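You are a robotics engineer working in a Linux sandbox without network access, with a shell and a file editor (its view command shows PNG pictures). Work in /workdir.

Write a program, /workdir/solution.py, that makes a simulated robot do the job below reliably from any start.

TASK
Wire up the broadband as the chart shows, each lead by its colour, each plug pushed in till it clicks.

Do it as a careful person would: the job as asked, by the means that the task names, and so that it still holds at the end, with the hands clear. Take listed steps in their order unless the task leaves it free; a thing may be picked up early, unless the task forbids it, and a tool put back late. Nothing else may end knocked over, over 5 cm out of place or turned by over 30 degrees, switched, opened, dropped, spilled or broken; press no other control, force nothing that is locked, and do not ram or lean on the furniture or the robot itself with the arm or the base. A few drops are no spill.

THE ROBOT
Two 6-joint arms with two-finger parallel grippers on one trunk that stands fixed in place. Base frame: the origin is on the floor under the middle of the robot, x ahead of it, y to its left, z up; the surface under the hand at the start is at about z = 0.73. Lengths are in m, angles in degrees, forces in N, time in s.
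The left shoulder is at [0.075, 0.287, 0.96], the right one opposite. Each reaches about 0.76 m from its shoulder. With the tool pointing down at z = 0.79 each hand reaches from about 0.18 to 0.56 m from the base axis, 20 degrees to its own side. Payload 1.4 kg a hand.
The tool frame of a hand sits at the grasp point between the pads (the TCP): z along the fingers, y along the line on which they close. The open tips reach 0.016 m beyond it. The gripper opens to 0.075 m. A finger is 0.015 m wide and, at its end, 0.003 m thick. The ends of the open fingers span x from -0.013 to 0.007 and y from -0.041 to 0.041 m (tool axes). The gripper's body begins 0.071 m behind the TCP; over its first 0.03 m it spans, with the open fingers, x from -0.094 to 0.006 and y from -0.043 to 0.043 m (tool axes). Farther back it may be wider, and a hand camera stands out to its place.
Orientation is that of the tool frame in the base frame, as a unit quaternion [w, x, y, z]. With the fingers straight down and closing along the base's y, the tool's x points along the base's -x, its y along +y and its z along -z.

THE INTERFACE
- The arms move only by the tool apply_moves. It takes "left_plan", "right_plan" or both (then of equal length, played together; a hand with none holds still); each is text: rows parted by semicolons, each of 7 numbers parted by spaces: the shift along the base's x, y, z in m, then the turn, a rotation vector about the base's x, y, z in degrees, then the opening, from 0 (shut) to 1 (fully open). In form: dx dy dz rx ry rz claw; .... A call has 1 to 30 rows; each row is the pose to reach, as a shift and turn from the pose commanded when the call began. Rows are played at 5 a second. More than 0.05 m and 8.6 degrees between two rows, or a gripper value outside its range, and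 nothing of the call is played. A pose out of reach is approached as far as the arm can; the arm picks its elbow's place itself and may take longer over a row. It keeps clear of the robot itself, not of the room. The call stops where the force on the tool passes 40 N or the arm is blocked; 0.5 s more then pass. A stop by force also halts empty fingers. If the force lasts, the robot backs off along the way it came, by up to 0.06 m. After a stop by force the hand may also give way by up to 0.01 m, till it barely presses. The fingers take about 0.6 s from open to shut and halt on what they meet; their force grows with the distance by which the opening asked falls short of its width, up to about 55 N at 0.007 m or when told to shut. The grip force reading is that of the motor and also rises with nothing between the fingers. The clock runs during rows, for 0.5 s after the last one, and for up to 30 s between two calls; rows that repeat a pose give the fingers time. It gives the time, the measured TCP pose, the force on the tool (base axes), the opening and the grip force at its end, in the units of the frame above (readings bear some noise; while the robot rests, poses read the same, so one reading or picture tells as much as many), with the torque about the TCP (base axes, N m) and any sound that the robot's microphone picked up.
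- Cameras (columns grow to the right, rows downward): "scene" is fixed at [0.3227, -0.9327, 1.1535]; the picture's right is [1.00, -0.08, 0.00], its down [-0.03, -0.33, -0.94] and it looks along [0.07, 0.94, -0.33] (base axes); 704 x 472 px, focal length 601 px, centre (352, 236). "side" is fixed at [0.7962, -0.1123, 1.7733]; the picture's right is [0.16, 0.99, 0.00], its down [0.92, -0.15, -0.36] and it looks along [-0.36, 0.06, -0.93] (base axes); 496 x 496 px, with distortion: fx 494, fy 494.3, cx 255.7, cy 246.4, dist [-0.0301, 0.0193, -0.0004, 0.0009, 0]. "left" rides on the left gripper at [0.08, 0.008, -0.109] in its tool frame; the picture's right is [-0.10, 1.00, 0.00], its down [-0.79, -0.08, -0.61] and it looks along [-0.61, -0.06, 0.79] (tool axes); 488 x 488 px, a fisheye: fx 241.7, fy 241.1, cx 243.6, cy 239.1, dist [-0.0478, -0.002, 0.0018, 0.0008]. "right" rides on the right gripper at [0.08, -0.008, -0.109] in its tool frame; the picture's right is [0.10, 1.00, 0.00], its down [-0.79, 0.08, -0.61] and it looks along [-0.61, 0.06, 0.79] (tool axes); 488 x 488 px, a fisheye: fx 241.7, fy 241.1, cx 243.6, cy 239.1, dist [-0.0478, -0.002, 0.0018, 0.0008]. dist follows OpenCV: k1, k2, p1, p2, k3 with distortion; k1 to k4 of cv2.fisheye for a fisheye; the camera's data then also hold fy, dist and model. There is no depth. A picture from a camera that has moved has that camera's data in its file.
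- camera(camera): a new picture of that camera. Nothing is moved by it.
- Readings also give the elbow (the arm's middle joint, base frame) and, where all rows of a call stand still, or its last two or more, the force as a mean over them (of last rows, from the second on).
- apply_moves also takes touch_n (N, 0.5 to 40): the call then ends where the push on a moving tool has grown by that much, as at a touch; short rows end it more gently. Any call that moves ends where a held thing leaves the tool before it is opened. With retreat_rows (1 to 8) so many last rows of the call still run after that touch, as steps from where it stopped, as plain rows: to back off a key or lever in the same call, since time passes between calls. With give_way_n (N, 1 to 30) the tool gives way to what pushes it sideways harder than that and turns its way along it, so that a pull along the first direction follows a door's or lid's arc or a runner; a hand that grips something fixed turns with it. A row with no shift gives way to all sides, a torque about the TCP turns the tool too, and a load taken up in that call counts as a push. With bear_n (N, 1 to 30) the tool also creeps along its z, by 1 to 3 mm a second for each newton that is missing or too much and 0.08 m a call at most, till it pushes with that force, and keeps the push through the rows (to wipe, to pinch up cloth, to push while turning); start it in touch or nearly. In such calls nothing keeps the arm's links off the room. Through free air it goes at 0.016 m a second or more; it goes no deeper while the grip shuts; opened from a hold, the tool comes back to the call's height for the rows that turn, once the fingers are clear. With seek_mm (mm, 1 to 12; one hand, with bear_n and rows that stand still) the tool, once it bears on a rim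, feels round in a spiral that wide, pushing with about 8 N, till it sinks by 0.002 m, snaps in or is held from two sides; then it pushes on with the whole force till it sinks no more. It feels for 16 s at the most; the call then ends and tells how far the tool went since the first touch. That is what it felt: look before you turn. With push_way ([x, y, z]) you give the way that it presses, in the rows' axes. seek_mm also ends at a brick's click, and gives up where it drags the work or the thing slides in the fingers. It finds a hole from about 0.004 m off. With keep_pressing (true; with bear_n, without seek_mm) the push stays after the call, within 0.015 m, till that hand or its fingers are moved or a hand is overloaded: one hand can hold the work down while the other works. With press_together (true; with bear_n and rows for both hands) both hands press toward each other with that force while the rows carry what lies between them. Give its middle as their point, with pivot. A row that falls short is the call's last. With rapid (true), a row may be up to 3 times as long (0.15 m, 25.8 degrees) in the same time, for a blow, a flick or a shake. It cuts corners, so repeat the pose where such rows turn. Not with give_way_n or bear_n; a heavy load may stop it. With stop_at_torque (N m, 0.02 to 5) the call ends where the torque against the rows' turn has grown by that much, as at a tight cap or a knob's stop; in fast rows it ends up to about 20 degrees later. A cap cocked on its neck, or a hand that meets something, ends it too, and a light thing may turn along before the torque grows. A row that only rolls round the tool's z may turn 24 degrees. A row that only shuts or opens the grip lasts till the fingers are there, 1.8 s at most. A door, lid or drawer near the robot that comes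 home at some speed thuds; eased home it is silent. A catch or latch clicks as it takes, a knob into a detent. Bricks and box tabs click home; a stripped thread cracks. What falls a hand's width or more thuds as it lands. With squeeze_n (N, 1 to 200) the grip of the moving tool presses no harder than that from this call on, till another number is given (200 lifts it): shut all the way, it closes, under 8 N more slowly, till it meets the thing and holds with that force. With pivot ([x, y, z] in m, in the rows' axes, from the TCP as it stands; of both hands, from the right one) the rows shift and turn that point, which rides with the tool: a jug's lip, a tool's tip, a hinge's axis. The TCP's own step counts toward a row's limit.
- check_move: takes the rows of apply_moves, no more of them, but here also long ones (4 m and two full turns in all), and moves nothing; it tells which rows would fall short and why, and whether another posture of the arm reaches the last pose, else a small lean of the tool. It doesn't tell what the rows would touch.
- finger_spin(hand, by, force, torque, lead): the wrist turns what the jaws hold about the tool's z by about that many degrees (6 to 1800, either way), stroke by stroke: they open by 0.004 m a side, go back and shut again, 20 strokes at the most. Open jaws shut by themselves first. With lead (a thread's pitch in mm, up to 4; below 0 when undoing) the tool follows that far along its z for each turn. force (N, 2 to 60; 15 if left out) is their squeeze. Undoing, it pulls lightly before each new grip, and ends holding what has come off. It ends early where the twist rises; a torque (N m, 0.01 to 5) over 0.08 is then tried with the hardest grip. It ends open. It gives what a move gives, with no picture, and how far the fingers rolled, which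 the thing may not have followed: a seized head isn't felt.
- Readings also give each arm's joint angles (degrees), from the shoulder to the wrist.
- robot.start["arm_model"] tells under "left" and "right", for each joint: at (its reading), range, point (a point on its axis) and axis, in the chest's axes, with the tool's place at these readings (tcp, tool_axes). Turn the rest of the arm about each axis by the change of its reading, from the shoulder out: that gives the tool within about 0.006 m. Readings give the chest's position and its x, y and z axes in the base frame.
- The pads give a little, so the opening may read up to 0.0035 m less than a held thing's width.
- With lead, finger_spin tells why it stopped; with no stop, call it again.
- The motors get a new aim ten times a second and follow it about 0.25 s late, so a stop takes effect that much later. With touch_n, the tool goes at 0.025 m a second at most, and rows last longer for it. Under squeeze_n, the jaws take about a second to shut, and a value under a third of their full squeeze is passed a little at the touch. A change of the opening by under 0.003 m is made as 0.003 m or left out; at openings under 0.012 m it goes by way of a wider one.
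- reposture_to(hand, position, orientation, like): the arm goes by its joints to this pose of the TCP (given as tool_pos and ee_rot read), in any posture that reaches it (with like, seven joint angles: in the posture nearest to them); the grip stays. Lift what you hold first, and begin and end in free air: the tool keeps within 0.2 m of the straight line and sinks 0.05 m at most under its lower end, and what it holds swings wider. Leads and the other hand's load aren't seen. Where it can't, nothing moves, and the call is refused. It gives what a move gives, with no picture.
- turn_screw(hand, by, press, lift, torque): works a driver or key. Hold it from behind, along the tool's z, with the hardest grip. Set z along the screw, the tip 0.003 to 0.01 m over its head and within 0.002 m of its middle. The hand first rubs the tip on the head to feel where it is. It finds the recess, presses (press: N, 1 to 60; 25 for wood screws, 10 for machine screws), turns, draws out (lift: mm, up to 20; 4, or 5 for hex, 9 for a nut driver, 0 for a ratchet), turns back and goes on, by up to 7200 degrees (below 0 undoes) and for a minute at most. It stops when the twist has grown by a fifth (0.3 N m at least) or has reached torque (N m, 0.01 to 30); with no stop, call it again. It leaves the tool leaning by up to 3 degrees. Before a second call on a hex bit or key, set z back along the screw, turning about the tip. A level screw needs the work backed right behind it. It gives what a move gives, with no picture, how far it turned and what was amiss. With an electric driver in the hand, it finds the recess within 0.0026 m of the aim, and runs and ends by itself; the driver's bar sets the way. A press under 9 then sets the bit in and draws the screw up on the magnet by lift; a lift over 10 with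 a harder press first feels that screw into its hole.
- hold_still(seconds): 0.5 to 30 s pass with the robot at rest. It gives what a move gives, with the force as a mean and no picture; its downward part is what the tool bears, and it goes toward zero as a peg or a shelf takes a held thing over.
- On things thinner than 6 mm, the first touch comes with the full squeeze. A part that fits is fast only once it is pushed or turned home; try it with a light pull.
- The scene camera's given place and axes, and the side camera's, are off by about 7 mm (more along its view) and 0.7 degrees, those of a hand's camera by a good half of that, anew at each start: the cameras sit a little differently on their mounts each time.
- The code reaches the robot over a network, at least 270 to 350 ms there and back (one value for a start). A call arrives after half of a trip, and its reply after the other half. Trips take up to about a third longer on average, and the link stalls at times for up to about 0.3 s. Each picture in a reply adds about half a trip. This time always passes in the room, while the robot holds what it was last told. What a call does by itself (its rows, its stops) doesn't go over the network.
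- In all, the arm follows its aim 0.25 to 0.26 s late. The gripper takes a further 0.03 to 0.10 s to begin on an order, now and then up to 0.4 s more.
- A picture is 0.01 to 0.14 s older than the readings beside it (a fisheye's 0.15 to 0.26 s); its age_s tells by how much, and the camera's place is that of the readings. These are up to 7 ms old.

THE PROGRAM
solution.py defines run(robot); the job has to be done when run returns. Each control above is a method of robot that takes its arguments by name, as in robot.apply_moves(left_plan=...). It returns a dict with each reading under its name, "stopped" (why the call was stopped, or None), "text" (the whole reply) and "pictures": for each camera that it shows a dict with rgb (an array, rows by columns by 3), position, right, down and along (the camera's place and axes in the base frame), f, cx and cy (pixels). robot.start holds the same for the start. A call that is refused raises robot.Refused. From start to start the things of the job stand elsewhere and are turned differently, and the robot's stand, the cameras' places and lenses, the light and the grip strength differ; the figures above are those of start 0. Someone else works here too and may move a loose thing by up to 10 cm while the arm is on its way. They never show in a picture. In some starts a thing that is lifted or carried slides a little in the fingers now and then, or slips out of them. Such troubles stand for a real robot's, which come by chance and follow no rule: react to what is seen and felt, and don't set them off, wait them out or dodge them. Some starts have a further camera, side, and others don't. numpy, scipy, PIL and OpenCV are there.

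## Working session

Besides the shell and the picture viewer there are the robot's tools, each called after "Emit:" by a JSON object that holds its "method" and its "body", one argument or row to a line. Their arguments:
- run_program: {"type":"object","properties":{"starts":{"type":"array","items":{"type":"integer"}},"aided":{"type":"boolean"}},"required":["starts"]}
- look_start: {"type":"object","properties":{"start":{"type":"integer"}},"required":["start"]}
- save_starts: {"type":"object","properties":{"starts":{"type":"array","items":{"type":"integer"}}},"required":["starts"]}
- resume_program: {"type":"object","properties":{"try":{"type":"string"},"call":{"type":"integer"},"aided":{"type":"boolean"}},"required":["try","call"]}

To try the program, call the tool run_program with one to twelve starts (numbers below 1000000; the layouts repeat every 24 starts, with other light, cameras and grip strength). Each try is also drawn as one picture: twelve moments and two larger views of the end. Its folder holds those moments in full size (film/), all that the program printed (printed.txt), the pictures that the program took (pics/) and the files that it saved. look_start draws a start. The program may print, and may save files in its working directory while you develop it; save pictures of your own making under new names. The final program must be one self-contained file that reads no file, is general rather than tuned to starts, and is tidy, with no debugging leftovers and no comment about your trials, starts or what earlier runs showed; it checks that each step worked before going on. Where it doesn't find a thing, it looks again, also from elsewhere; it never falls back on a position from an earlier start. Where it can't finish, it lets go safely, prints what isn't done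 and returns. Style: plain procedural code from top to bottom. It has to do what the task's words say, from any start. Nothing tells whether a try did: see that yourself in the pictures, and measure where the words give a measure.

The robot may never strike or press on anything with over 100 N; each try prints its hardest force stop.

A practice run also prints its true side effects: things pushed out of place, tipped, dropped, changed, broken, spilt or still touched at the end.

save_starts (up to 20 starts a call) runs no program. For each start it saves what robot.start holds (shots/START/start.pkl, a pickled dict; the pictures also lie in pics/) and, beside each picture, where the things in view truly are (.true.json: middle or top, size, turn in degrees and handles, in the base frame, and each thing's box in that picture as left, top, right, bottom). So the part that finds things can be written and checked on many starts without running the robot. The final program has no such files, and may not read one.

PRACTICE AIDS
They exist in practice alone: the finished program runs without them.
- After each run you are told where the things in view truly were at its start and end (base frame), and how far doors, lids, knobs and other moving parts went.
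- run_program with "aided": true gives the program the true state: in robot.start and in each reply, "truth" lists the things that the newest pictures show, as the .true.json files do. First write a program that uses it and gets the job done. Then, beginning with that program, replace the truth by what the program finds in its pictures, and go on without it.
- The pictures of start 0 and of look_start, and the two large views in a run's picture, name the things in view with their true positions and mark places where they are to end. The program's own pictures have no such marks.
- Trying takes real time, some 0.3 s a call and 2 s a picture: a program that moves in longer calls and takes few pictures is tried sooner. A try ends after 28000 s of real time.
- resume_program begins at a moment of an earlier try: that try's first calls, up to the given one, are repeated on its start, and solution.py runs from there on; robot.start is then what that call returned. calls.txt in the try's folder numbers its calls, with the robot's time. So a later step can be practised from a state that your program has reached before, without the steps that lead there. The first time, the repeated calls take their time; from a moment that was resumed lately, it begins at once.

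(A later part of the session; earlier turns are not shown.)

```bash
cd /workdir && cat src/80_work.py
```

```text
# ---------------------------------------------------------------- reach and room

def grasp_pose(plug, pitch, yaw=0):
    """The tool astride a plug's body, with its fingertips level with the plug's underside if that lies flat."""
    lowest = 7 * abs(np.sin(np.radians(pitch))) + FINGER_TIP * np.cos(np.radians(pitch))
    tool = pose(middle_of(plug), (0, 0, heading_of(plug) + yaw)) @ pose((-min(8.5, pitch / 3), 0, 0)) @ tilted(pitch)
    return at_height(tool, lowest)


def at_height(tool, level):
    return pose((0, 0, level - tool[2, 3])) @ tool


def finger_points(width):
    """Points on the outer sides of the fingers, in the tool's frame."""
    return np.array([[7 + part * (0.65 * z - 24), side * (width / 2 + thickness + part * (min(thickness, 4) - thickness)), z]
                     for z, thickness in zip((14, *FINGER_HEIGHTS[1:]), FINGER_THICKNESS[0]) for part in (0, 0.33, 0.67, 1) for side in (1, -1)])


def room_for(rig, hand, tool, width, site=None):
    """The joints' margin at a pose of the tool; below zero also where the hand would meet something fixed
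    or, with a site given, come down on a cord that hangs from a socket."""
    fingers = finger_points(width)
    balls = np.r_[np.c_[fingers, np.ones(len(fingers))], HAND_BALLS]
    middles, radii = carry(tool, balls[:, :3]), balls[:, 3]
    plugs = [np.repeat(socket_pose(socket)[:3, 3], 2) + [-BODY - BOOT, 0, -9, 9, -9, 9] for socket in rig.seated]
    boxes = np.array([box[:6] for box in BOXES.values()] + plugs).reshape(-1, 1, 3, 2)
    gaps = np.linalg.norm(middles - np.clip(middles, boxes[..., 0], boxes[..., 1]), axis=2).min(0)
    stand = (carry(board_pose(rig.errors), middles)[:, 0] - radii < STAND_FRONT) & (middles[:, 2] - radii < STAND_TOP)
    if (gaps < radii).any() or (middles[:, 1] + radii > LEFT_BOUND).any() or stand.any() or (middles[:, 2] < radii - 3).any():
        return -1
    if site:
        low = middles[(middles[:, 2] < 48) & (radii == 1)]
        if map_values(site.table, site.air, on_map(site.table['eye'], low * [1, 1, 0] + [0, 0, 35])[None]).min() < 2:
            return -1
    return reading_for(rig, hand, tool)[1]


def plan_grasp(rig, plug, opening, goal, pitches, site=None, yaw=0):
    """A hand and a pitch with which a lying plug can be taken and brought to the goal; None if there is none."""
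    fallback = None
    for pitch in pitches:
        tool, margins = grasp_pose(plug, pitch, yaw), {}
        for hand in SIDE:
            margin = room_for(rig, hand, tool, opening, site)
            margins[hand] = margin if margin < 3 else min(margin, room_for(rig, hand, goal @ inverse(plug) @ tool, 15))
        hand = max(SIDE, key=lambda hand: margins[hand] + 10 * (hand == rig.active and margins[hand] > 8))
        if margins[hand] > 8:
            return hand, pitch
        if margins[hand] > 3 and not fallback:
            fallback = hand, pitch
    return fallback


def rise(rig, hand, level=CRUISE):
    tool = tool_now(rig, hand)
    if tool[2, 3] < level - 15:
        move(rig, hand, at_height(tool, level), pace=20)
    tool = tool_now(rig, hand)
    if tool[0, 3] > 30 and tool[2, 3] < 170:
        move(rig, hand, pose((-25 - tool[0, 3], 0, 0)) @ tool)


def ahead_of_base(rig, x):
    return x - board_pose(rig.errors)[0, 3]


def park(rig, hand):
    rise(rig, hand, 150)
    move(rig, hand, pose((ahead_of_base(rig, 350), 370 * SIDE[hand], 220)) @ tilted(15), pace=48)


def take_turn(rig, hand):
    """Gives the room over the table to this hand."""
    if rig.active not in (None, hand):
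        park(rig, rig.active)
    rig.active = hand


def look_from(rig, hand, tool, opening):
    """Takes a hand to a pose well over the table and looks."""
    take_turn(rig, hand)
    rise(rig, hand)
    rig.openings[hand] = opening
    move(rig, hand, tool, pace=45)
    return look(rig, hand)


# ---------------------------------------------------------------- finding the plugs

def apart(plug, other):
    return np.linalg.norm((middle_of(plug) - middle_of(other))[:2])


def sightings(rig, tables, colour):
    """The plugs of one colour on the maps, but for those that are home: score, pose, fits by kind and map."""
    found = []
    for table in tables:
        seated = [on_map(table['eye'], plug_line(socket_pose(socket))) for socket in CHART[colour] if socket in rig.seated]
        for plug, fits in find_plugs(table, colour):
            place = middle_of(plug)[:2]
            if place[1] < LEFT_BOUND and all(distance_to(line, place) > 14 for line in seated):
                found.append((max(fits.values()) - abs(place[1] - table['eye'][1]) / 3000, plug, fits, table))
    return found


def should_show(table, plug):
    points = middle_of(plug)[:2] + np.array([[[0, 0], [-25, 0], [0, 25], [0, -25]]])
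    return map_values(table, table['seen'], points).min() > 0.9


def mismatch(job, socket, plug, fits):
    """How ill a lying plug suits a socket: by its kind if the lead's plugs differ, else by its side."""
    kind = SOCKETS[socket][0]
    if kind == SOCKETS[MATE[socket]][0]:
        return (plug[1, 3] - SOCKETS[socket][1]) ** 2
    return -fits.get(kind, 0) - (socket in job.plugs and apart(plug, job.plugs[socket]) < 15)


def note_plugs(rig, job, tables):
    """Brings the places of the lying plugs, and what lies on them, up to date; gives the sockets whose plugs show."""
    shown = set()
    for colour in dict.fromkeys(COLOUR[socket] for socket in SOCKETS if socket not in rig.seated):
        sockets, found = [socket for socket in CHART[colour] if socket not in rig.seated], []
        known = [(0.2 if any(should_show(table, job.plugs[socket]) for table in tables) else 0.6, job.plugs[socket], {}, None)
                 for socket in sockets if socket in job.plugs]
        for _, plug, fits, table in sorted(sightings(rig, tables, colour) + known, key=lambda seen: -seen[0]):
            if len(found) < len(sockets) and all(apart(plug, other) > 15 for other, _, _ in found):
                found.append((plug, fits, table))
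        chosen = min(itertools.permutations(sockets, len(found)),
                     key=lambda order: sum(mismatch(job, socket, *seen[:2]) for socket, seen in zip(order, found)))
        for socket in sockets:
            job.plugs.pop(socket, None)
        for socket, (plug, _, table) in zip(chosen, found):
            job.plugs[socket] = lying(SOCKETS[socket][0], *middle_of(plug)[:2], heading_of(plug))
            if table:
                job.plugs[socket], cord = with_cord(table, colour, job.plugs[socket])
                job.covers[socket] = covers_of(table, colour, job.plugs[socket], cord)
                shown.add(socket)
    return shown


def mate_of(rig, job, socket):
    """The pose of the plug at the lead's other end, if that is known."""
    return socket_pose(MATE[socket]) if MATE[socket] in rig.seated else job.plugs.get(MATE[socket])


def guess_plug(rig, job, socket, tables):
    """Notes a plug that doesn't show at the end of its cord, or forgets it if that doesn't show either."""
    mate, last, guesses = mate_of(rig, job, socket), job.plugs.pop(socket, None), []
    for table in tables:
        for x, y, heading in cord_ends(table, COLOUR[socket]):
            plug = pose((x, y, PLUG_LEVEL), (0, 0, heading)) @ pose((BODY + BOOT, 0, 0))
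            from_mate = 100 if mate is None else distance_to(np.minimum(on_map(table['eye'], plug_line(mate)), [0, np.inf]), np.array([x, y]))
            at_rim = not should_show(table, plug) and middle_of(plug)[0] < -30
            if from_mate > 50 and y < LEFT_BOUND - 20:
                guesses.append((300 * at_rim + (-from_mate if last is None else apart(plug, last)), plug))
    if guesses:
        job.plugs[socket] = min(guesses, key=lambda guess: guess[0])[1]


def survey(rig, job):
    """Looks the whole table over, each time from somewhat other places."""
    ahead, aside = SURVEYS[job.surveys % len(SURVEYS)]
    job.surveys += 1
    tables = []
    for hand in sorted(SIDE, key=lambda hand: hand != rig.active):
        for y in SIDE[hand] * (np.array([100, 330]) + aside):
            view = look_from(rig, hand, pose((ahead_of_base(rig, ahead), y, 175)) @ tilted(13), FULL_OPENING)
            tables.append(table_map(view, [-170, y], [180, 210], 1.0))
    for socket in sorted(set(SOCKETS) - note_plugs(rig, job, tables) - rig.seated):
        guess_plug(rig, job, socket, tables)


def inspect(rig, job, socket):
    """Looks down on a socket's plug and notes all that lie there; gives the map and whether that plug shows."""
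    for _ in range(3):
        expected = job.plugs[socket]
        x, y, _ = middle_of(expected)
        hand, _ = plan_grasp(rig, expected, 25, socket_pose(socket), PITCHES) or ('left' if y > 0 else 'right', None)
        x, y = max(x, ahead_of_base(rig, 270)), min(y, LEFT_BOUND - 70)
        tools = [pose((min(x + ahead, -10), y, 130)) @ tilted(pitch) for ahead, pitch in INSPECTIONS]
        view = look_from(rig, hand, next((tool for tool in tools if room_for(rig, hand, tool, 50) > 13), tools[-1]), FULL_OPENING)
        table = table_map(view, [x - 20, y], [180, 200], 0.8)
        shown = socket in note_plugs(rig, job, [table])
        if not shown:
            guess_plug(rig, job, socket, [table])
        if socket not in job.plugs or apart(job.plugs[socket], expected) < 40:
            break
    return table, shown


# ---------------------------------------------------------------- taking and shifting a plug

def holds(rig, hand, width):
    return abs(read_width(rig, hand) + PAD_GIVE - width) < 0.8


def set_astride(rig, hand, tool):
    """Comes down to a pose of the tool, always the same way so that the joints' friction stays the same, and grips.
    Stays open where something holds the hand up on the way."""
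    for height, slack in ((25, 10), (9, 5)):
        move(rig, hand, pose((0, 0, height)) @ tool, pace=20)
        if tool_now(rig, hand)[2, 3] > tool[2, 3] + height + slack:
            return False
    move(rig, hand, pose((0, 0, -1.5)) @ tool, pace=4)
    set_grip(rig, hand, 0)
    return True


def seat_in_hand(rig, hand, plug):
    """The pose in the tool's frame of a plug that has just been gripped with the fingertips on the table."""
    tool = tool_now(rig, hand)
    tool[2, 3] -= np.clip(carry(tool, [[7, 0, FINGER_TIP], [-8, 0, FINGER_TIP]])[:, 2].min() - TIP_REST, -3, 1)
    held = inverse(tool) @ plug
    pitch = np.degrees(np.arctan2(-tool[:2, 2] @ unit(tool[:2, 0]), -tool[2, 2]))
    return pose((held[0, 3], 0, held[2, 3])) @ inverse(tilted(pitch))


def let_go(rig, hand):
    """Opens and goes up. Off the table the fingers open wider on the way, so that nothing stays hanging on them."""
    if rig.openings[hand] == 0:
        set_grip(rig, hand, read_width(rig, hand) + 13)
    tool = tool_now(rig, hand)
    if tool[2, 3] < 35:
        move(rig, hand, pose((0, 0, 18)) @ tool, pace=15)
        rig.openings[hand] = 40
    move(rig, hand, at_height(pose((-15 * (tool[2, 3] > 35), 0, 0)) @ tool, max(CRUISE, tool[2, 3])), pace=15)


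def lay_down(rig, hand, tool):
    """Lowers the held plug till the tool has this pose, and lets go."""
    rise(rig, hand)
    move(rig, hand, at_height(tool, CRUISE), pace=25)
    for height, pace in ((12, 15), (1, 5)):
        move(rig, hand, pose((0, 0, height)) @ tool, pace)
    let_go(rig, hand)


def steps_round(lengths):
    return [pose((length * np.cos(way), length * np.sin(way), 0)) for length in lengths for way in np.radians(range(0, 360, 30))]


def strain(rig, job, socket, place, arc=0):
    """How far a lead would have to drag its other end if the point so far behind this socket's plug were at a place."""
    mate = mate_of(rig, job, socket)
    return 0 if mate is None else max(np.linalg.norm(place - boot_of(mate)) + 0.8 * arc - CORD_SPAN, 0)


def room_along(site, layer, hold, step, width):
    """The least distance on the way of fingers that grip at a place and make a step."""
    parts = np.linspace(0, 1, int(np.linalg.norm(step[:3, 3]) / 4) + 2)[1:, None, None]
    points = carry(hold, [[-BODY / 2, across * width / 2, 0] for across in (-1, 0, 1)]) + parts * step[:3, 3]
    return map_values(site.table, layer, points).min()


def hook_on(job, socket, site):
    """How far behind a plug a lead lies on its cord that it would hook on its way and that is too far off to stay hooked."""
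    own, hooks = [SOCKETS[end][1] for end in CHART[COLOUR[socket]]], []
    way = drawn_on(site.table, [middle_of(site.plug)[:2], boot_of(socket_pose(socket))], 6)
    for arc, colour in job.covers.get(socket, []):
        other = [SOCKETS[end][1] for end in CHART[colour]]
        if arc < 170 and max(min(own) - max(other), min(other) - max(own)) > 80 and (way & site.masks[colour]).any():
            hooks.append(max(arc, 1))
    return max(hooks, default=0)


def way_out(rig, job, socket, hand, tool, site):
    """The shift along the table that takes a gripped plug out from under other cords before it is lifted."""
    plug, (width, _, nose, *_) = job.plugs[socket], PLUGS[SOCKETS[socket][0]]

    def worth(step):
        return (min(room_about(site, site.room, step @ plug, -BODY, nose, width), 9) - np.linalg.norm(step[:3, 3]) / 12
                - strain(rig, job, socket, boot_of(step @ plug)) / 5 - 6 * (room_along(site, site.room, plug, step, width + 6) < 2))

    return next(step for step in sorted([np.eye(4)] + steps_round((15, 28, 42)), key=lambda step: -worth(step))
                if not step[:3, 3].any() or room_for(rig, hand, step @ tool, width, site) > 1)


def grips_for(rig, site, kind, least_arc):
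    """Places to grip a plug or its cord: pose, thickness, height of the fingertips, how far behind the boot, and a cost."""
    plug, width = site.plug, PLUGS[kind][0]
    grips = [(plug, width, 0, 0, 0), (plug, width, 5.5, 0, 2), (plug @ pose((-24, 0, 0)), 7, 0, 0, 2), (plug @ pose((17, 0, 0)), width, 0, 0, 3)]
    grips += [(lying(kind, *site.cord[index]), CORD_WIDTH, 0, 5 * index, 3 + index / 4) for index in range(3, len(site.cord), 2)]
    return [(hold, thickness, lift, arc, cost) for hold, thickness, lift, arc, cost in grips if arc >= least_arc
            and any(plan_grasp(rig, hold, thickness + PLAYS[1] + 2, hold, STEEP_PITCHES, site, yaw) for yaw in (0, 180))]


def shifts(rig, job, socket, site, least_arc):
    """Ways to shift a plug along the table, the best first: where to grip, how thick it is there, how high to keep the
    fingertips, where to take that place, and where the plug then lies. With a least arc it is pulled out that far by its cord."""
    plug, kind, options = site.plug, SOCKETS[socket][0], []
    width, _, nose, *_ = PLUGS[kind]
    on_top = all(arc > 110 for arc, _ in job.covers.get(socket, []))
    for hold, thickness, lift, arc, cost in grips_for(rig, site, kind, least_arc):
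        free = room_about(site, site.high_room if lift else site.room, hold, -BODY / 2 - 9, -BODY / 2 + 9, thickness + PLAYS[1] + 8)
        covered = lift and room_about(site, site.room, plug, -BODY, 0, width - 4) < 1
        cost += 25 * (free < 1 or covered) - min(free, 6) / 2 + sum(15 for miss in job.misses if apart(hold, miss) < 12)
        height, hindrances = (22, site.air) if on_top and not arc else (min(4 + arc / 8, 12), site.high_room)
        for step in steps_round((25, 45, 70, 100, 140)[:4 + bool(arc)]):
            goal, length = step @ hold, np.linalg.norm(step[:3, 3])
            if not arc:
                turn = np.clip(np.clip(heading_of(hold), -25, 25) - heading_of(hold), -90, 90)
                goal = lying(kind, *middle_of(goal)[:2], heading_of(hold) + turn)
                spot = goal @ inverse(hold) @ plug
                pull = strain(rig, job, socket, boot_of(spot))
            elif step[:2, 3] @ hold[:2, 0] < -0.4 * length and apart(plug, goal) > arc + 35:
                trail = unit(middle_of(plug) - middle_of(goal))[:2]
                spot = lying(kind, *(middle_of(goal)[:2] + trail * (arc + 25)), np.degrees(np.arctan2(trail[1], trail[0])))
                pull = strain(rig, job, socket, middle_of(goal)[:2], arc)
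            else:
                continue
            crossing = room_along(site, hindrances, hold, step, thickness + 6) < 2
            gain = min(room_about(site, site.room, spot, -BODY - 4, nose, width + PLAYS[1] + 8), 14)
            short = max(least_arc + 50 - apart(plug, spot), 0) * bool(least_arc) + max(middle_of(spot)[0] + 70, 0)
            worth = 1.5 * gain - 20 * (gain < 1) - length / 15 - (6 if arc else 14) * crossing - pull / 3 - short / 4 - cost
            options.append((worth, hold, thickness, lift, pose((0, 0, height)) @ goal, spot))
    return [option[1:] for option in sorted(options, key=lambda option: -option[0])]


def plan_shift(rig, socket, site, options):
    """The first of the ways to shift a plug that a hand can go, if possible to where the plug can then be taken."""
    opening = PLUGS[SOCKETS[socket][0]][0] + PLAYS[1]
    workable = (option for option in options[:150] if plan_grasp(rig, option[4], opening, socket_pose(socket), (36, 45), site))
    for hold, thickness, lift, goal, spot in itertools.chain(workable, options[:400]):
        for yaw in (0, 180):
            plan = plan_grasp(rig, hold, thickness + PLAYS[1] + 2, goal, STEEP_PITCHES, site, yaw)
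            if plan:
                tool = pose((0, 0, lift)) @ grasp_pose(hold, plan[1], yaw)
                return plan[0], hold, thickness + PLAYS[1] + 2, tool, goal @ inverse(hold) @ tool, spot
    return None


def shift_plug(rig, job, socket, site, least_arc):
    """Shifts a plug that is covered, hemmed in or out of reach to where it can be taken; gives how that ended."""
    plan = plan_shift(rig, socket, site, shifts(rig, job, socket, site, least_arc))
    if not plan:
        return 'out of reach'
    hand, hold, opening, tool, goal, spot = plan
    look_from(rig, hand, at_height(tool, CRUISE), opening)
    gripped = set_astride(rig, hand, tool) and read_width(rig, hand) > 0.8
    if gripped:
        move(rig, hand, at_height(tool, goal[2, 3]))
        move(rig, hand, goal, pace=10)
        move(rig, hand, at_height(goal, tool[2, 3] + 2), pace=8)
        job.plugs[socket], job.covers[socket] = spot, []
    else:
        job.misses.append(hold)
    let_go(rig, hand)
    return 'shifted' if gripped else 'not gripped'


# ---------------------------------------------------------------- pushing home

def press(rig, hand, socket, step, force):
    """Moves the held plug by the step, pushes it straight ahead (below zero: pulls) with up to the force and eases off.
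    The joints are springs, so each is led beyond its place by just what its share of the push bends it.
    Gives whether a click was heard."""
    model, angles = rig.models[hand], np.array(rig.reading[hand + '_joint angles'])[JOINTS]
    tool, axes = tool_now(rig, hand), board_pose(rig.errors)[:3, :3]
    slopes = arm_pose(model, angles + offsets_of(rig.errors, hand))[1]
    lever = axes @ (socket_pose(socket)[:3, 3] - tool[:3, 3])
    torques = np.sign(force) * (np.degrees(slopes[:3]).T @ axes[:, 0] + slopes[3:].T @ np.cross(lever, axes[:, 0])) / 1000
    here = reading_for(rig, hand, tool)[0]
    ahead, aside = (difference(reading_for(rig, hand, pose(part * np.array(step)) @ tool)[0], here)[:3] for part in ([1, 0, 0], [0, 1, 1]))
    top = abs(force)
    forces = np.r_[0, 0, 0.5, 1, 2, 3, np.arange(4.5, top, 2.5), top, np.arange(top - 3.7, 0, -3.7), 0, 0]
    start = arm_pose(model, angles)[0]
    stopped = play(rig, hand, [difference(pose(aside + ahead * min((row + 1) / 10, 1)) @ arm_pose(model, angles + np.degrees(push * torques / STIFFNESS))[0], start)
                               for row, push in enumerate(forces)])
    text = rig.reading['text']
    if stopped:
        play(rig, hand, np.zeros((5, 6)))
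        text += '\n' + rig.reading['text']
    return any(line.startswith('heard') and ('snap' in line or 'click' in line) for line in text.splitlines())


def nose_at(rig, hand, socket, held):
    """Where the held plug's tip is, from the middle of the socket's mouth."""
    return carry(inverse(socket_pose(socket)) @ tool_now(rig, hand) @ held, [PLUGS[SOCKETS[socket][0]][2] - SEAT, 0, 0])


def push_home(rig, hand, socket, held):
    """Brings the held plug before its socket, aims and pushes; again a little off the aim if it misses the mouth."""
    kind, home = SOCKETS[socket][0], socket_pose(socket)
    width, _, nose, *_ = PLUGS[kind]

    def tool_at(gap, up=0, dip=0):
        return home @ pose((SEAT - nose - gap, 0, up), (0, dip, 0)) @ inverse(held)

    far = next((gap for gap in (35, 50, 65, 80) if room_for(rig, hand, at_height(tool_at(gap, 0, 20), CRUISE), width) > 0), 95)
    over = at_height(tool_at(far, 0, 20), CRUISE)
    for x in sorted({min(over[0, 3], -40), over[0, 3]}):
        if move(rig, hand, pose((x - over[0, 3], 0, 0)) @ over, pace=25):
            return False
    gripped = held
    for attempt, up in enumerate(AIMS):
        if move(rig, hand, tool_at(far, -3, 20), pace=15) or not holds(rig, hand, width):
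            return False
        view = look(rig, hand)
        tool = tool_now(rig, hand)
        fitted, score = fit_held(view, kind, tool @ gripped, 0.4 if attempt else 0.8)
        change = inverse(tool @ gripped) @ fitted
        slipped = score > 4 and (attempt or abs(carry(change, [nose, 0, 0])[2]) > 1.6 or abs(turn_of(change)[1]) > 3.5)
        held = gripped @ change if slipped else gripped
        if room_for(rig, hand, tool_at(SEAT - nose), width) < 0:
            return False
        for gap in (16, 10, 6, 3.5):
            if move(rig, hand, tool_at(gap, up), pace=15):
                return False
            if gap < 16:
                look(rig, hand)
                miss = nose_at(rig, hand, socket, held) - [0, 0, up]
                if gap < 10 and np.linalg.norm(miss[1:]) < 0.9:
                    break
        if miss[0] < -12 or np.linalg.norm(miss[1:]) > 5:
            continue
        if press(rig, hand, socket, [nose - SEAT, 0, 0] - miss, FORCES[0]) or press(rig, hand, socket, [0, 0, 0], FORCES[1]):
            return True
        depth = nose_at(rig, hand, socket, held)[0]
        if depth > 2:
            press(rig, hand, socket, [-depth - 5, 0, 0], -16)
        if depth > nose - 3.5 and attempt:
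            break
    move(rig, hand, tool_at(35), pace=15)
    return False


def stands_out(view, socket):
    """How far out of its socket a plug seems to stand, and how plainly it shows."""
    steps = np.outer(np.arange(-9, 3.1, 0.25), [1, 0, 0])
    plug, score = fit_from_behind(view, SOCKETS[socket][0], socket_pose(socket), steps, 0.2)
    return socket_pose(socket)[0, 3] - plug[0, 3], score


def is_home(rig, job, socket):
    """Looks at a socket from where its plug was pushed in. If the plug isn't plainly home, feels for it and presses it."""
    hand, tool = job.pushed[socket]
    width = PLUGS[SOCKETS[socket][0]][0]
    for force in (*FORCES, None):
        out, plainness = stands_out(look_from(rig, hand, at_height(pose((-15, 0, 0)) @ tool, CRUISE), width + PLAYS[0]), socket)
        if out < 3 and plainness > 2.3 or not force:
            return out < 4.5
        out *= plainness > 3.7
        there = set_astride(rig, hand, pose((-out, 0, 1.5)) @ tool) and holds(rig, hand, width)
        clicked = there and press(rig, hand, socket, [out, 0, 0], force)
        let_go(rig, hand)
        if clicked or not there:
            return clicked


# ---------------------------------------------------------------- the job

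def take_plug(rig, job, socket, hand, pitch, opening):
    """Looks once more whether a plug still lies where it lay, and grips it; gives the tool's pose or what went wrong."""
    plug, kind, colour, mate = job.plugs[socket], SOCKETS[socket][0], COLOUR[socket], MATE[socket]
    view = look_from(rig, hand, at_height(grasp_pose(plug, pitch), CRUISE), opening)
    score, fresh = refit_plug(table_map(view, middle_of(plug), [80, 80], 0.7), colour, kind, plug, 22)
    if score < LEAST_FIT[colour] - 0.1 and job.visits[socket] % 2:
        return 'moved'
    offset = (middle_of(fresh) - middle_of(plug)) * (score > 0.55)
    plug = job.plugs[socket] = fresh if np.linalg.norm(offset) > 5 else pose(offset / 2) @ plug
    if set_astride(rig, hand, grasp_pose(plug, pitch)) and holds(rig, hand, PLUGS[kind][0]):
        return 'gripped'
    mistaken = mate in job.plugs and holds(rig, hand, PLUGS[SOCKETS[mate][0]][0])
    if mistaken:
        job.plugs[socket], job.plugs[mate] = job.plugs[mate], plug
    let_go(rig, hand)
    return 'mistaken' if mistaken else 'not gripped'


def wire(rig, job, socket, table, shown):
    """One try at bringing a socket's plug home, or first to where it can be taken; gives how it ended."""
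    plug, width, mate = job.plugs[socket], PLUGS[SOCKETS[socket][0]][0], MATE[socket]
    site = site_of(table, COLOUR[socket], plug, rig.seated)
    job.visits[socket] += 1
    if not shown:
        return 'shifted' if shift_plug(rig, job, socket, site, 40) == 'shifted' else 'lost'
    plays = [play for play in PLAYS if room_about(site, site.room, plug, -BODY + 1, -5, width + play + 8) > 1]
    for opening in width + np.array(plays or PLAYS[1:]):
        plan = plan_grasp(rig, plug, opening, socket_pose(socket), PITCHES, site)
        if plan:
            break
    hook = hook_on(job, socket, site) * (job.visits[socket] < 4)
    if not plan or (not plays or hook) and job.visits[socket] % 4:
        outcome = shift_plug(rig, job, socket, site, hook and hook + 15)
        if not plan or outcome != 'out of reach':
            return outcome
    hand, pitch = plan
    outcome = take_plug(rig, job, socket, hand, pitch, opening)
    if outcome != 'gripped':
        return outcome
    plug = job.plugs[socket]
    tool, held = grasp_pose(plug, pitch), seat_in_hand(rig, hand, plug)
    step = way_out(rig, job, socket, hand, tool, site)
    if step[:3, 3].any():
        move(rig, hand, pose((0, 0, 4)) @ step @ tool, pace=10)
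    job.plugs[socket] = step @ plug
    rise(rig, hand)
    if not push_home(rig, hand, socket, held) and read_width(rig, hand) > 3:
        lay_down(rig, hand, step @ tool)
        return 'no click'
    job.pushed[socket] = hand, socket_pose(socket) @ inverse(held)
    let_go(rig, hand)
    del job.plugs[socket]
    if not is_home(rig, job, socket):
        return 'lost'
    rig.seated.add(socket)
    if mate in job.plugs:
        job.plugs[mate] = towed(job.plugs[mate], socket_pose(socket))
    return 'home'


def work(rig, job):
    """Wires plug after plug, always the one that is best done next by the latest look, and checks them all at the end."""
    outcome = None
    for _ in range(ROUNDS):
        if len(rig.seated) == len(SOCKETS):
            for socket in sorted(SOCKETS, key=lambda socket: (job.pushed[socket][0] != rig.active, SOCKETS[socket][1])):
                if not is_home(rig, job, socket):
                    rig.seated.remove(socket)
        if len(rig.seated) == len(SOCKETS):
            return
        if outcome == 'lost' or not job.plugs:
            if job.surveys == 3 * len(SURVEYS):
                return
            survey(rig, job)
        costs = first_choices(job, rig.seated)
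        if not costs:
            continue
        socket = min(costs, key=costs.get)
        table, shown = inspect(rig, job, socket)
        costs = first_choices(job, rig.seated)
        if socket not in costs:
            outcome = 'lost'
        elif costs[socket] > min(costs.values()) + 1 and outcome != 'put off':
            outcome = 'put off'
        else:
            outcome = wire(rig, job, socket, table, shown)
        job.setbacks[socket] += 2 * (outcome in ('lost', 'no click', 'not gripped', 'out of reach') or not shown)


def run(robot):
    rig = new_rig(robot)
    job = SimpleNamespace(plugs={}, covers={}, pushed={}, misses=[], setbacks=collections.Counter(), visits=collections.Counter(), surveys=0)
    for hand in ('right', 'left'):
        take_turn(rig, hand)
        calibrate(rig, hand)
    work(rig, job)
    park(rig, rig.active)
```

```bash
cd /workdir && cat src/30_board.py src/40_arm.py src/60_rig.py
```

```text
# ---------------------------------------------------------------- the board in a hand camera

def drawn_mark(half_size, draw):
    """A mark drawn finely and reduced to the matching grid; draw gets a canvas and a map from mm to its pixels."""
    columns, rows = (2 * int(np.ceil(h / GRID)) + 1 for h in half_size)
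    canvas = np.zeros((rows * 8, columns * 8), np.uint8)
    middle = np.array([columns, rows]) * 4 - 0.5
    draw(canvas, lambda mm: np.round((middle + np.array(mm) * [1, -1] * 8 / GRID) * 16).astype(np.int32))
    return cv2.resize(canvas.astype(np.float32) / 255, (columns, rows), interpolation=cv2.INTER_AREA)


def word_mark(text, size):
    length = sum(LETTERS[letter][0] for letter in text)

    def draw(canvas, to_pixels):
        left = -length / 2
        for letter in text:
            for stroke in LETTERS[letter][1:]:
                points = (np.array(stroke.split(), float).reshape(-1, 2) + [left, -34.5]) * size / 100
                cv2.polylines(canvas, [to_pixels(points)], False, 255, int(0.13 * size * 8 / GRID), shift=4)
            left += LETTERS[letter][0]

    return drawn_mark((length * size / 200 + 1, 0.345 * size + 2), draw)


def hole_mark(kind, outlined):
    half = np.array(HOLES[kind]) / 2
    angles = np.radians(np.arange(0, 360, 15))
    shape = np.c_[np.cos(angles), np.sin(angles)] if kind == 'barrel' else np.array([[1, 1], [-1, 1], [-1, -1], [1, -1]])

    def draw(canvas, to_pixels):
        if outlined:
            cv2.fillPoly(canvas, [to_pixels(shape * (half + 1))], 255, shift=4)
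        cv2.fillPoly(canvas, [to_pixels(shape * half)], 0 if outlined else 255, shift=4)

    return drawn_mark(half + 3.5, draw)


def board_marks():
    """The words and sockets on the devices: middle, the way down their rows, and how they look."""
    marks = []
    for device, face, text, y, place, size in PRINT:
        box, ink = BOXES[device], 1 if device in DARK_DEVICES else -1
        middle, down = ([box[0], y, place], [0, 0, -1]) if face == 'front' else ([place, y, box[5]], [-1, 0, 0])
        marks.append((np.array(middle, float), np.array(down, float), ink * word_mark(text, size)))
    for (device, _), (kind, y, z) in SOCKETS.items():
        outlined = device in ('TELEPHONE', 'ROUTER')
        look = hole_mark(kind, outlined) * (1 if outlined else -1)
        marks.append((np.array([BOXES[device][0], y, z], float), np.array([0, 0, -1.0]), look))
    return marks


def first_hit(origin, directions):
    """For rays from the origin: how far (in their lengths) the nearest box is, its index and the axis of the face."""
    corners = np.array(list(BOXES.values()), float)[:, :6].reshape(-1, 3, 2)
    spans = (corners[None] - origin[:, None]) / (directions[:, None, :, None] + 1e-12)
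    enter, leave = spans.min(3), spans.max(3).min(2)
    distance = np.where((enter.max(2) < leave) & (leave > 0), enter.max(2), np.inf)
    box, index = distance.argmin(1), np.arange(len(directions))
    return distance[index, box], box, enter[index, box].argmax(1)


def board_outline(eye):
    """Points and tangents on those edges of the boxes that stand out against what lies behind them."""
    points, tangents = [], []
    for name, box in BOXES.items():
        radius = box[6]
        core = np.reshape(box[:6], (3, 2)) + [radius, -radius]
        for axis, ends in itertools.product(range(3), itertools.product((0, 1), repeat=2)):
            others = [a for a in range(3) if a != axis]
            corner, outward = np.zeros(3), np.zeros(3)
            corner[others], outward[others] = core[others, ends], np.array(ends) * 2 - 1
            facing = ((eye - corner) * outward)[others] > radius
            if facing[0] == facing[1] or core[axis, 1] - core[axis, 0] < 20:
                continue
            normal = unit(np.cross(corner - eye, np.eye(3)[axis]))
            corner += radius * normal * np.sign(normal @ outward)
            for place in np.arange(core[axis, 0] + 4, core[axis, 1] - 3, 14 if name == 'board' else 8):
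                points.append(corner + place * np.eye(3)[axis])
                tangents.append(np.eye(3)[axis])
    points, tangents = np.array(points), np.array(tangents)
    seen = first_hit(eye, points - eye)[0] > 1 - 6 / np.linalg.norm(points - eye, axis=1)
    return points[seen], tangents[seen]


def match_marks(picture, camera, marks, clear, reach):
    """Finds the marks within reach pixels of where the camera pose puts them: index, pixel and likeness."""
    found, across = [], np.array([0, -1.0, 0])
    eye = camera[:3, 3]
    for index, (middle, down, look) in enumerate(marks):
        centre, right, below = project(picture, camera, [middle, middle + across, middle + down])
        scale = np.linalg.norm([right - centre, below - centre], axis=1)
        if scale.min() < 0.3 or np.cross(across, down) @ (middle - eye) < 0 or np.abs(centre - 244).max() > 250:
            continue
        margin = np.minimum(np.ceil(reach / scale / GRID).astype(int) + 1, 50)
        u, v = ((np.arange(n + 2 * m) - (n - 1) / 2 - m) * GRID for n, m in zip(look.shape[::-1], margin))
        points = middle + u[None, :, None] * across + v[:, None, None] * down
        pixels = project(picture, camera, points)
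        inner = np.s_[margin[1]:-margin[1], margin[0]:-margin[0]]
        mask = (sample(clear, pixels[inner]) > 0.99).astype(np.float32)
        sigma = 0.9 / scale / GRID
        template = cv2.GaussianBlur(look, (0, 0), sigmaX=sigma[0], sigmaY=sigma[1], borderType=cv2.BORDER_CONSTANT)
        share = (np.abs(template) * mask).sum() / np.abs(template).sum()
        if share < 0.5 or first_hit(eye, (middle - eye)[None])[0][0] < 0.98:
            continue
        patch = sample(picture['grey'], pixels, cv2.INTER_CUBIC)
        score = np.nan_to_num(cv2.matchTemplate(patch, template, cv2.TM_CCOEFF_NORMED, mask=mask), posinf=0, neginf=0)
        row, column = np.unravel_index(score.argmax(), score.shape)
        if 0 < row < score.shape[0] - 1 and 0 < column < score.shape[1] - 1 and score[row, column] > 0.55:
            shift_u = column - margin[0] + peak_offset(*score[row, column - 1:column + 2])
            shift_v = row - margin[1] + peak_offset(*score[row - 1:row + 2, column])
            pixel = project(picture, camera, middle + GRID * (shift_u * across + shift_v * down))
            found.append((index, pixel, min(score[row, column], 1.0) * share ** 0.25))
    return found


def track_board(picture, prior, marks, hidden, reaches, spread):
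    """Refines the camera's pose in the board's frame; gives it, the marks that agree with it and its covariance."""
    step, pivot = np.zeros(6), carry(prior, [0, 0, 100])
    smooth = blurred(picture['colour'], 0.7)
    for reach in reaches:
        camera = nudged(prior, step, pivot)
        size = 2 * min(reach, 4) + 1
        clear = cv2.erode((picture['inside'] & ~hidden).astype(np.float32), np.ones((size, size)))
        found = match_marks(picture, camera, marks, clear, reach)
        middles = np.array([marks[index][0] for index, _, _ in found]).reshape(-1, 3)
        centres = np.array([pixel for _, pixel, _ in found]).reshape(-1, 2)
        trust = np.array([1 / (0.15 + 1.5 * (1 - likeness)) for _, _, likeness in found])[:, None]
        points, tangents = board_outline(camera[:3, 3])
        seen = sample(clear, project(picture, camera, points)[None])[0] > 0.99
        if not seen.any():
            return prior, 0, np.diag(np.square(spread))
        pixels, normals, strength = find_edges(picture, camera, points[seen], tangents[seen], reach, smooth, False)
        keep = strength > 0.7
        points, pixels, normals = points[seen][keep], pixels[keep], normals[keep]

        def misfit(values):
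            moved = nudged(prior, values, pivot)
            edges = ((project(picture, moved, points) - pixels) * normals).sum(1) / 1.2
            return np.r_[((project(picture, moved, middles) - centres) * trust).ravel(), edges]

        for softness in (reach, 1):
            step, covariance = solve(misfit, step, spread, np.r_[np.full(centres.size, 1.5), np.full(len(points), 0.5)] * softness, 4)
    camera = nudged(prior, step, pivot)
    agreeing = np.linalg.norm(project(picture, camera, middles) - centres, axis=1) < 1.2
    return camera, int(agreeing.sum()), covariance


def search_board(picture, camera, hidden, seed):
    """The camera's rough pose in the board's frame, from its pose in the robot's, by the board's pattern of colours."""
    random = np.random.default_rng(seed)
    eye = np.array([-300, camera[1, 3], 250])
    aims = random.uniform([-50, -440, 0], [150, 440, 70], (1200, 3)) * np.where(np.arange(1200) % 2, 1, [[0.3], [1], [0.4]]).T
    directions = aims - eye
    distance, box, axis = first_hit(eye, directions)
    on_table = np.isinf(distance)
    points = eye + directions * np.where(on_table, -eye[2] / directions[:, 2], distance)[:, None]
    light = np.where(on_table, 0, np.array([0.3, -1, -1, 0.5, -0.1, 0.5])[box] - 0.3 * (axis != 2))
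    red = np.where(on_table, -0.1, np.array([0.25, 0.05, 0.05, 0.07, 0.03, 0.07])[box])
    keep = np.flatnonzero(points[:, 0] < 190)[:700]
    points, expected = points[keep].astype(np.float32), np.c_[light, red][keep].astype(np.float32)
    image = np.dstack([blurred(picture['tint'][..., :2].copy(), 1.5), picture['inside'] & ~hidden]).astype(np.float32)
    start = pose(-np.array(BOARD_NEAR, float)) @ camera
    mean, spread = np.zeros(6), np.diag([45.0, 110, 10, 4, 4, 6]) ** 2
    for count in (4000, 2000, 1000, 600, 600, 600, 600, 600, 600, 600):
        steps = random.multivariate_normal(mean, spread, count)
        axes = (Rotation.from_rotvec(steps[:, 3:], degrees=True).as_matrix() @ start[:3, :3]).astype(np.float32)
        seen = sample(image, lens(picture, (points - (start[:3, 3] + steps[:, None, :3]).astype(np.float32)) @ axes))
        weight = seen[..., 2:] / (seen[..., 2:].sum(1, keepdims=True) + 1e-6)
        a, b = (v - (v * weight).sum(1, keepdims=True) for v in (seen[..., :2], expected[None]))
        likeness = (a * b * weight).sum(1) / np.sqrt((a * a * weight).sum(1) * (b * b * weight).sum(1) + 1e-12)
        best = steps[np.argsort(-likeness.sum(1) * np.minimum(seen[..., 2].mean(1) / 0.35, 1))[:40]]
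        mean, spread = best[:20].mean(0), 1.3 * np.cov(best.T)
    return nudged(start, mean)



# ---------------------------------------------------------------- the arms' geometry

def difference(a, b):
    """The shift and turn that take pose b to pose a."""
    return np.r_[a[:3, 3] - b[:3, 3], turn_of(a @ inverse(b))]


def arm_model(start, hand):
    """The arm's six joints and its tool in the base frame, at the start's readings."""
    model = start['arm_model'][hand]
    chest = pose(np.array(start['chest position']) * 1000)
    chest[:3, :3] = np.transpose(start['chest axes'])
    tool = pose(np.array(model['tcp']) * 1000, Rotation.from_matrix(np.transpose(model['tool_axes'])).as_rotvec(degrees=True))
    return {'at': np.array(model['at'])[JOINTS], 'range': np.array(model['range'])[JOINTS], 'tool': chest @ tool,
            'axes': unit(np.array(model['axis'])[JOINTS] @ chest[:3, :3].T),
            'points': carry(chest, np.array(model['point'])[JOINTS] * 1000)}


def arm_pose(model, angles):
    """The tool's pose at these joint angles, and how a degree of each joint shifts and turns it."""
    frame, axes, points = np.eye(4), [], []
    for axis, point, change in zip(model['axes'], model['points'], angles - model['at']):
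        axes.append(frame[:3, :3] @ axis)
        points.append(carry(frame, point))
        frame = frame @ pose(point, axis * change) @ pose(-point)
    tool = frame @ model['tool']
    return tool, np.c_[np.radians(np.cross(axes, tool[:3, 3] - np.array(points))), axes].T


def arm_angles(model, tool, offsets=0):
    """Joint angles for a pose of the tool, and how many degrees they keep from the limits (below zero: out of reach)."""
    angles = model['at'].copy()
    low, high = model['range'].T
    for _ in range(40):
        reached, slopes = arm_pose(model, angles + offsets)
        error = difference(tool, reached)
        if np.abs(error).max() < 0.01:
            return angles, min((angles - low).min(), (high - angles).min(), angles[2] - BENT_ELBOW)
        step = np.linalg.solve(slopes.T @ slopes + 0.002 * np.eye(6), slopes.T @ error)
        angles = np.clip(angles + step * min(1, 20 / np.abs(step).max()), low - 15, high + 15)
    return angles, -15


def tilted(pitch, yaw=0):
    """The tool with its fingers pointing down and, by the pitch, ahead; they close across the heading."""
    return pose(turn=(0, 0, yaw)) @ pose(turn=(0, 180 - pitch, 0))


# ---------------------------------------------------------------- moving and looking

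def read_tool(reading, hand):
    w, x, y, z = reading[hand + '_ee_rot']
    return pose(np.array(reading[hand + '_tool_pos']) * 1000, Rotation.from_quat([x, y, z, w]).as_rotvec(degrees=True))


def read_camera(picture):
    axes = Rotation.from_matrix(np.transpose([picture['right'], picture['down'], picture['along']]))
    return pose(np.array(picture['position']) * 1000, axes.as_rotvec(degrees=True))


def read_width(rig, hand):
    return rig.reading[hand + '_grip_width'] * 1000


def read_force(rig, hand):
    return np.array(rig.reading[hand + '_contact_force'])


def new_rig(robot):
    """All that the program knows of the robot. The errors are the board's pose and both arms' joint offsets."""
    start = robot.start
    return SimpleNamespace(
        robot=robot, reading=start, marks=board_marks(), active=None, seated=set(),
        models={hand: arm_model(start, hand) for hand in SIDE},
        openings={hand: read_width(SimpleNamespace(reading=start), hand) for hand in SIDE},
        mounts={hand: inverse(read_tool(start, hand)) @ read_camera(start['pictures'][hand]) for hand in SIDE},
        errors=np.zeros(16), doubt=np.diag(np.square([60, 120, 3, 1] + [2, 0.6, 0.8, 2.5, 2, 3] * 2)).astype(float),
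        drifts={hand: np.zeros(6) for hand in SIDE}, grounds={hand: np.zeros(3) for hand in SIDE})


def board_pose(errors):
    return pose(BOARD_NEAR + errors[:3], (0, 0, errors[3]))


def offsets_of(errors, hand):
    return errors[4:10] if hand == 'left' else errors[10:]


def modelled_tool(rig, hand, errors):
    model, angles = rig.models[hand], np.array(rig.reading[hand + '_joint angles'])[JOINTS]
    error = arm_pose(model, angles + offsets_of(errors, hand))[0] @ inverse(arm_pose(model, angles)[0])
    return inverse(board_pose(errors)) @ error @ read_tool(rig.reading, hand)


def tool_now(rig, hand):
    """Where the tool truly is, in the board's frame."""
    return nudged(modelled_tool(rig, hand, rig.errors), rig.drifts[hand])


def reading_for(rig, hand, goal):
    """The pose to be read when the tool is truly at the goal, and the joints' margin there."""
    model = rig.models[hand]
    tool = board_pose(rig.errors) @ nudged(goal, -rig.drifts[hand])
    angles, margin = arm_angles(model, tool, offsets_of(rig.errors, hand))
    return arm_pose(model, angles)[0] @ inverse(arm_pose(model, angles + offsets_of(rig.errors, hand))[0]) @ tool, margin


def learn(rig, hand, tool):
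    """Takes a measured pose of the tool into the errors; what they leave unexplained holds for the next moves."""
    errors, noise = rig.errors, np.diag(np.square([1.2, 1.2, 1.2, 0.3, 0.3, 0.3]))
    for _ in range(3):
        modelled = modelled_tool(rig, hand, errors)
        slopes = np.array([difference(modelled_tool(rig, hand, errors + 0.01 * e), modelled) for e in np.eye(16)]).T / 0.01
        gain = rig.doubt @ slopes.T @ np.linalg.inv(slopes @ rig.doubt @ slopes.T + noise)
        errors = rig.errors + gain @ (difference(tool, modelled) + slopes @ (errors - rig.errors))
    rig.errors = errors
    rig.doubt = rig.doubt - gain @ slopes @ rig.doubt + np.diag([0] * 4 + [0.001] * 12)
    rig.drifts[hand] = difference(tool, modelled_tool(rig, hand, errors))


def play(rig, hand, steps, **options):
    """Plays rows of shift and turn at the hand's opening; gives why the call was stopped, if it was."""
    claw = np.clip(rig.openings[hand] / FULL_OPENING, 0, 1)
    plan = ';'.join(' '.join('%.5f' % v for v in [*step[:3] / 1000, *step[3:], claw]) for step in np.array(steps, float))
    rig.reading = rig.robot.apply_moves(**{hand + '_plan': plan}, **options)
    return rig.reading['stopped']


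def shift(rig, hand, step, pace=30, **options):
    """Moves the hand by a shift and turn in the robot's axes, at so many mm a row."""
    rows = int(np.clip(np.ceil(max(np.linalg.norm(step[:3]) / pace, np.linalg.norm(step[3:]) / 6)), 1, 28))
    return play(rig, hand, [step * min(row / rows, 1) for row in range(1, rows + 2)], **options)


def move(rig, hand, goal, pace=30):
    """Moves the tool straight to a pose in the board's frame."""
    return shift(rig, hand, difference(reading_for(rig, hand, goal)[0], read_tool(rig.reading, hand)), pace)


def set_grip(rig, hand, opening, **options):
    rig.openings[hand] = opening
    play(rig, hand, np.zeros((2, 6)), **options)


def snap(rig, hand):
    return prepared(rig.robot.camera(camera=hand)['pictures'][hand])


def look(rig, hand):
    """A picture with its camera's pose in the board's frame, corrected by the board wherever that shows."""
    picture, mount = snap(rig, hand), rig.mounts[hand]
    hidden = hand_mask(picture, hand, mount, read_width(rig, hand))
    prior = tool_now(rig, hand) @ mount
    camera, marks, covariance = track_board(picture, prior, rig.marks, hidden, (8, 3, 2), [3, 3, 3, 0.7, 0.7, 0.7])
    for bend in (-3.5, 3.5, 0) * (marks < 6):
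        guess = tool_now(rig, hand) @ pose((0, 0, -190), (0, bend, 0)) @ pose((0, 0, 190)) @ mount
        other = track_board(picture, guess, rig.marks, hidden, (12, 6, 3, 2), [10, 10, 10, 3, 3, 3])
        if other[1] >= max(marks + 3, 6):
            camera, marks, covariance = other
    if marks >= 3:
        learn(rig, hand, camera @ inverse(mount))
    view = {'picture': picture, 'camera': camera if marks >= 3 else prior, 'marks': marks, 'covariance': covariance,
            'hidden': cv2.dilate(hidden.astype(np.uint8), np.ones((5, 5))) > 0}
    points = np.stack(np.broadcast_arrays(np.linspace(-150, -15, 15)[:, None], prior[1, 3] + np.linspace(-120, 120, 15), 0), -1)
    pixels = project(picture, view['camera'], points)
    tints = sample(picture['tint'], pixels)[in_view(view, pixels)]
    if len(tints) > 20:
        rig.grounds[hand] = np.median(tints, 0)
    return dict(view, ground=rig.grounds[hand])


def calibrate(rig, hand):
    """Finds how the hand's camera sits on its mount, then where the board is."""
    side, shots = SIDE[hand], []
    for opening in (FULL_OPENING, 45, 15):
        rig.openings[hand] = opening
        shift(rig, hand, difference(pose((335, 190 * side - 30, 850)) @ tilted(0), read_tool(rig.reading, hand)))
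        set_grip(rig, hand, opening)
        shots.append((snap(rig, hand), read_width(rig, hand)))
    rig.mounts[hand], share = fit_mount(hand, rig.mounts[hand], shots)
    rig.openings[hand] = FULL_OPENING
    for attempt, (y, z) in enumerate([(150, 900), (80, 920), (220, 920), (150, 950)]):
        shift(rig, hand, difference(pose((420, y * side - 30, z)) @ tilted(30), read_tool(rig.reading, hand)))
        picture, mount = snap(rig, hand), rig.mounts[hand]
        hidden = hand_mask(picture, hand, mount, read_width(rig, hand))
        rough = search_board(picture, read_tool(rig.reading, hand) @ mount, hidden, attempt)
        camera, marks, _ = track_board(picture, rough, rig.marks, hidden, (12, 6, 3, 2), [30, 30, 30, 5, 5, 5])
        if marks >= 10:
            learn(rig, hand, camera @ inverse(mount))
            return True
    return False
```

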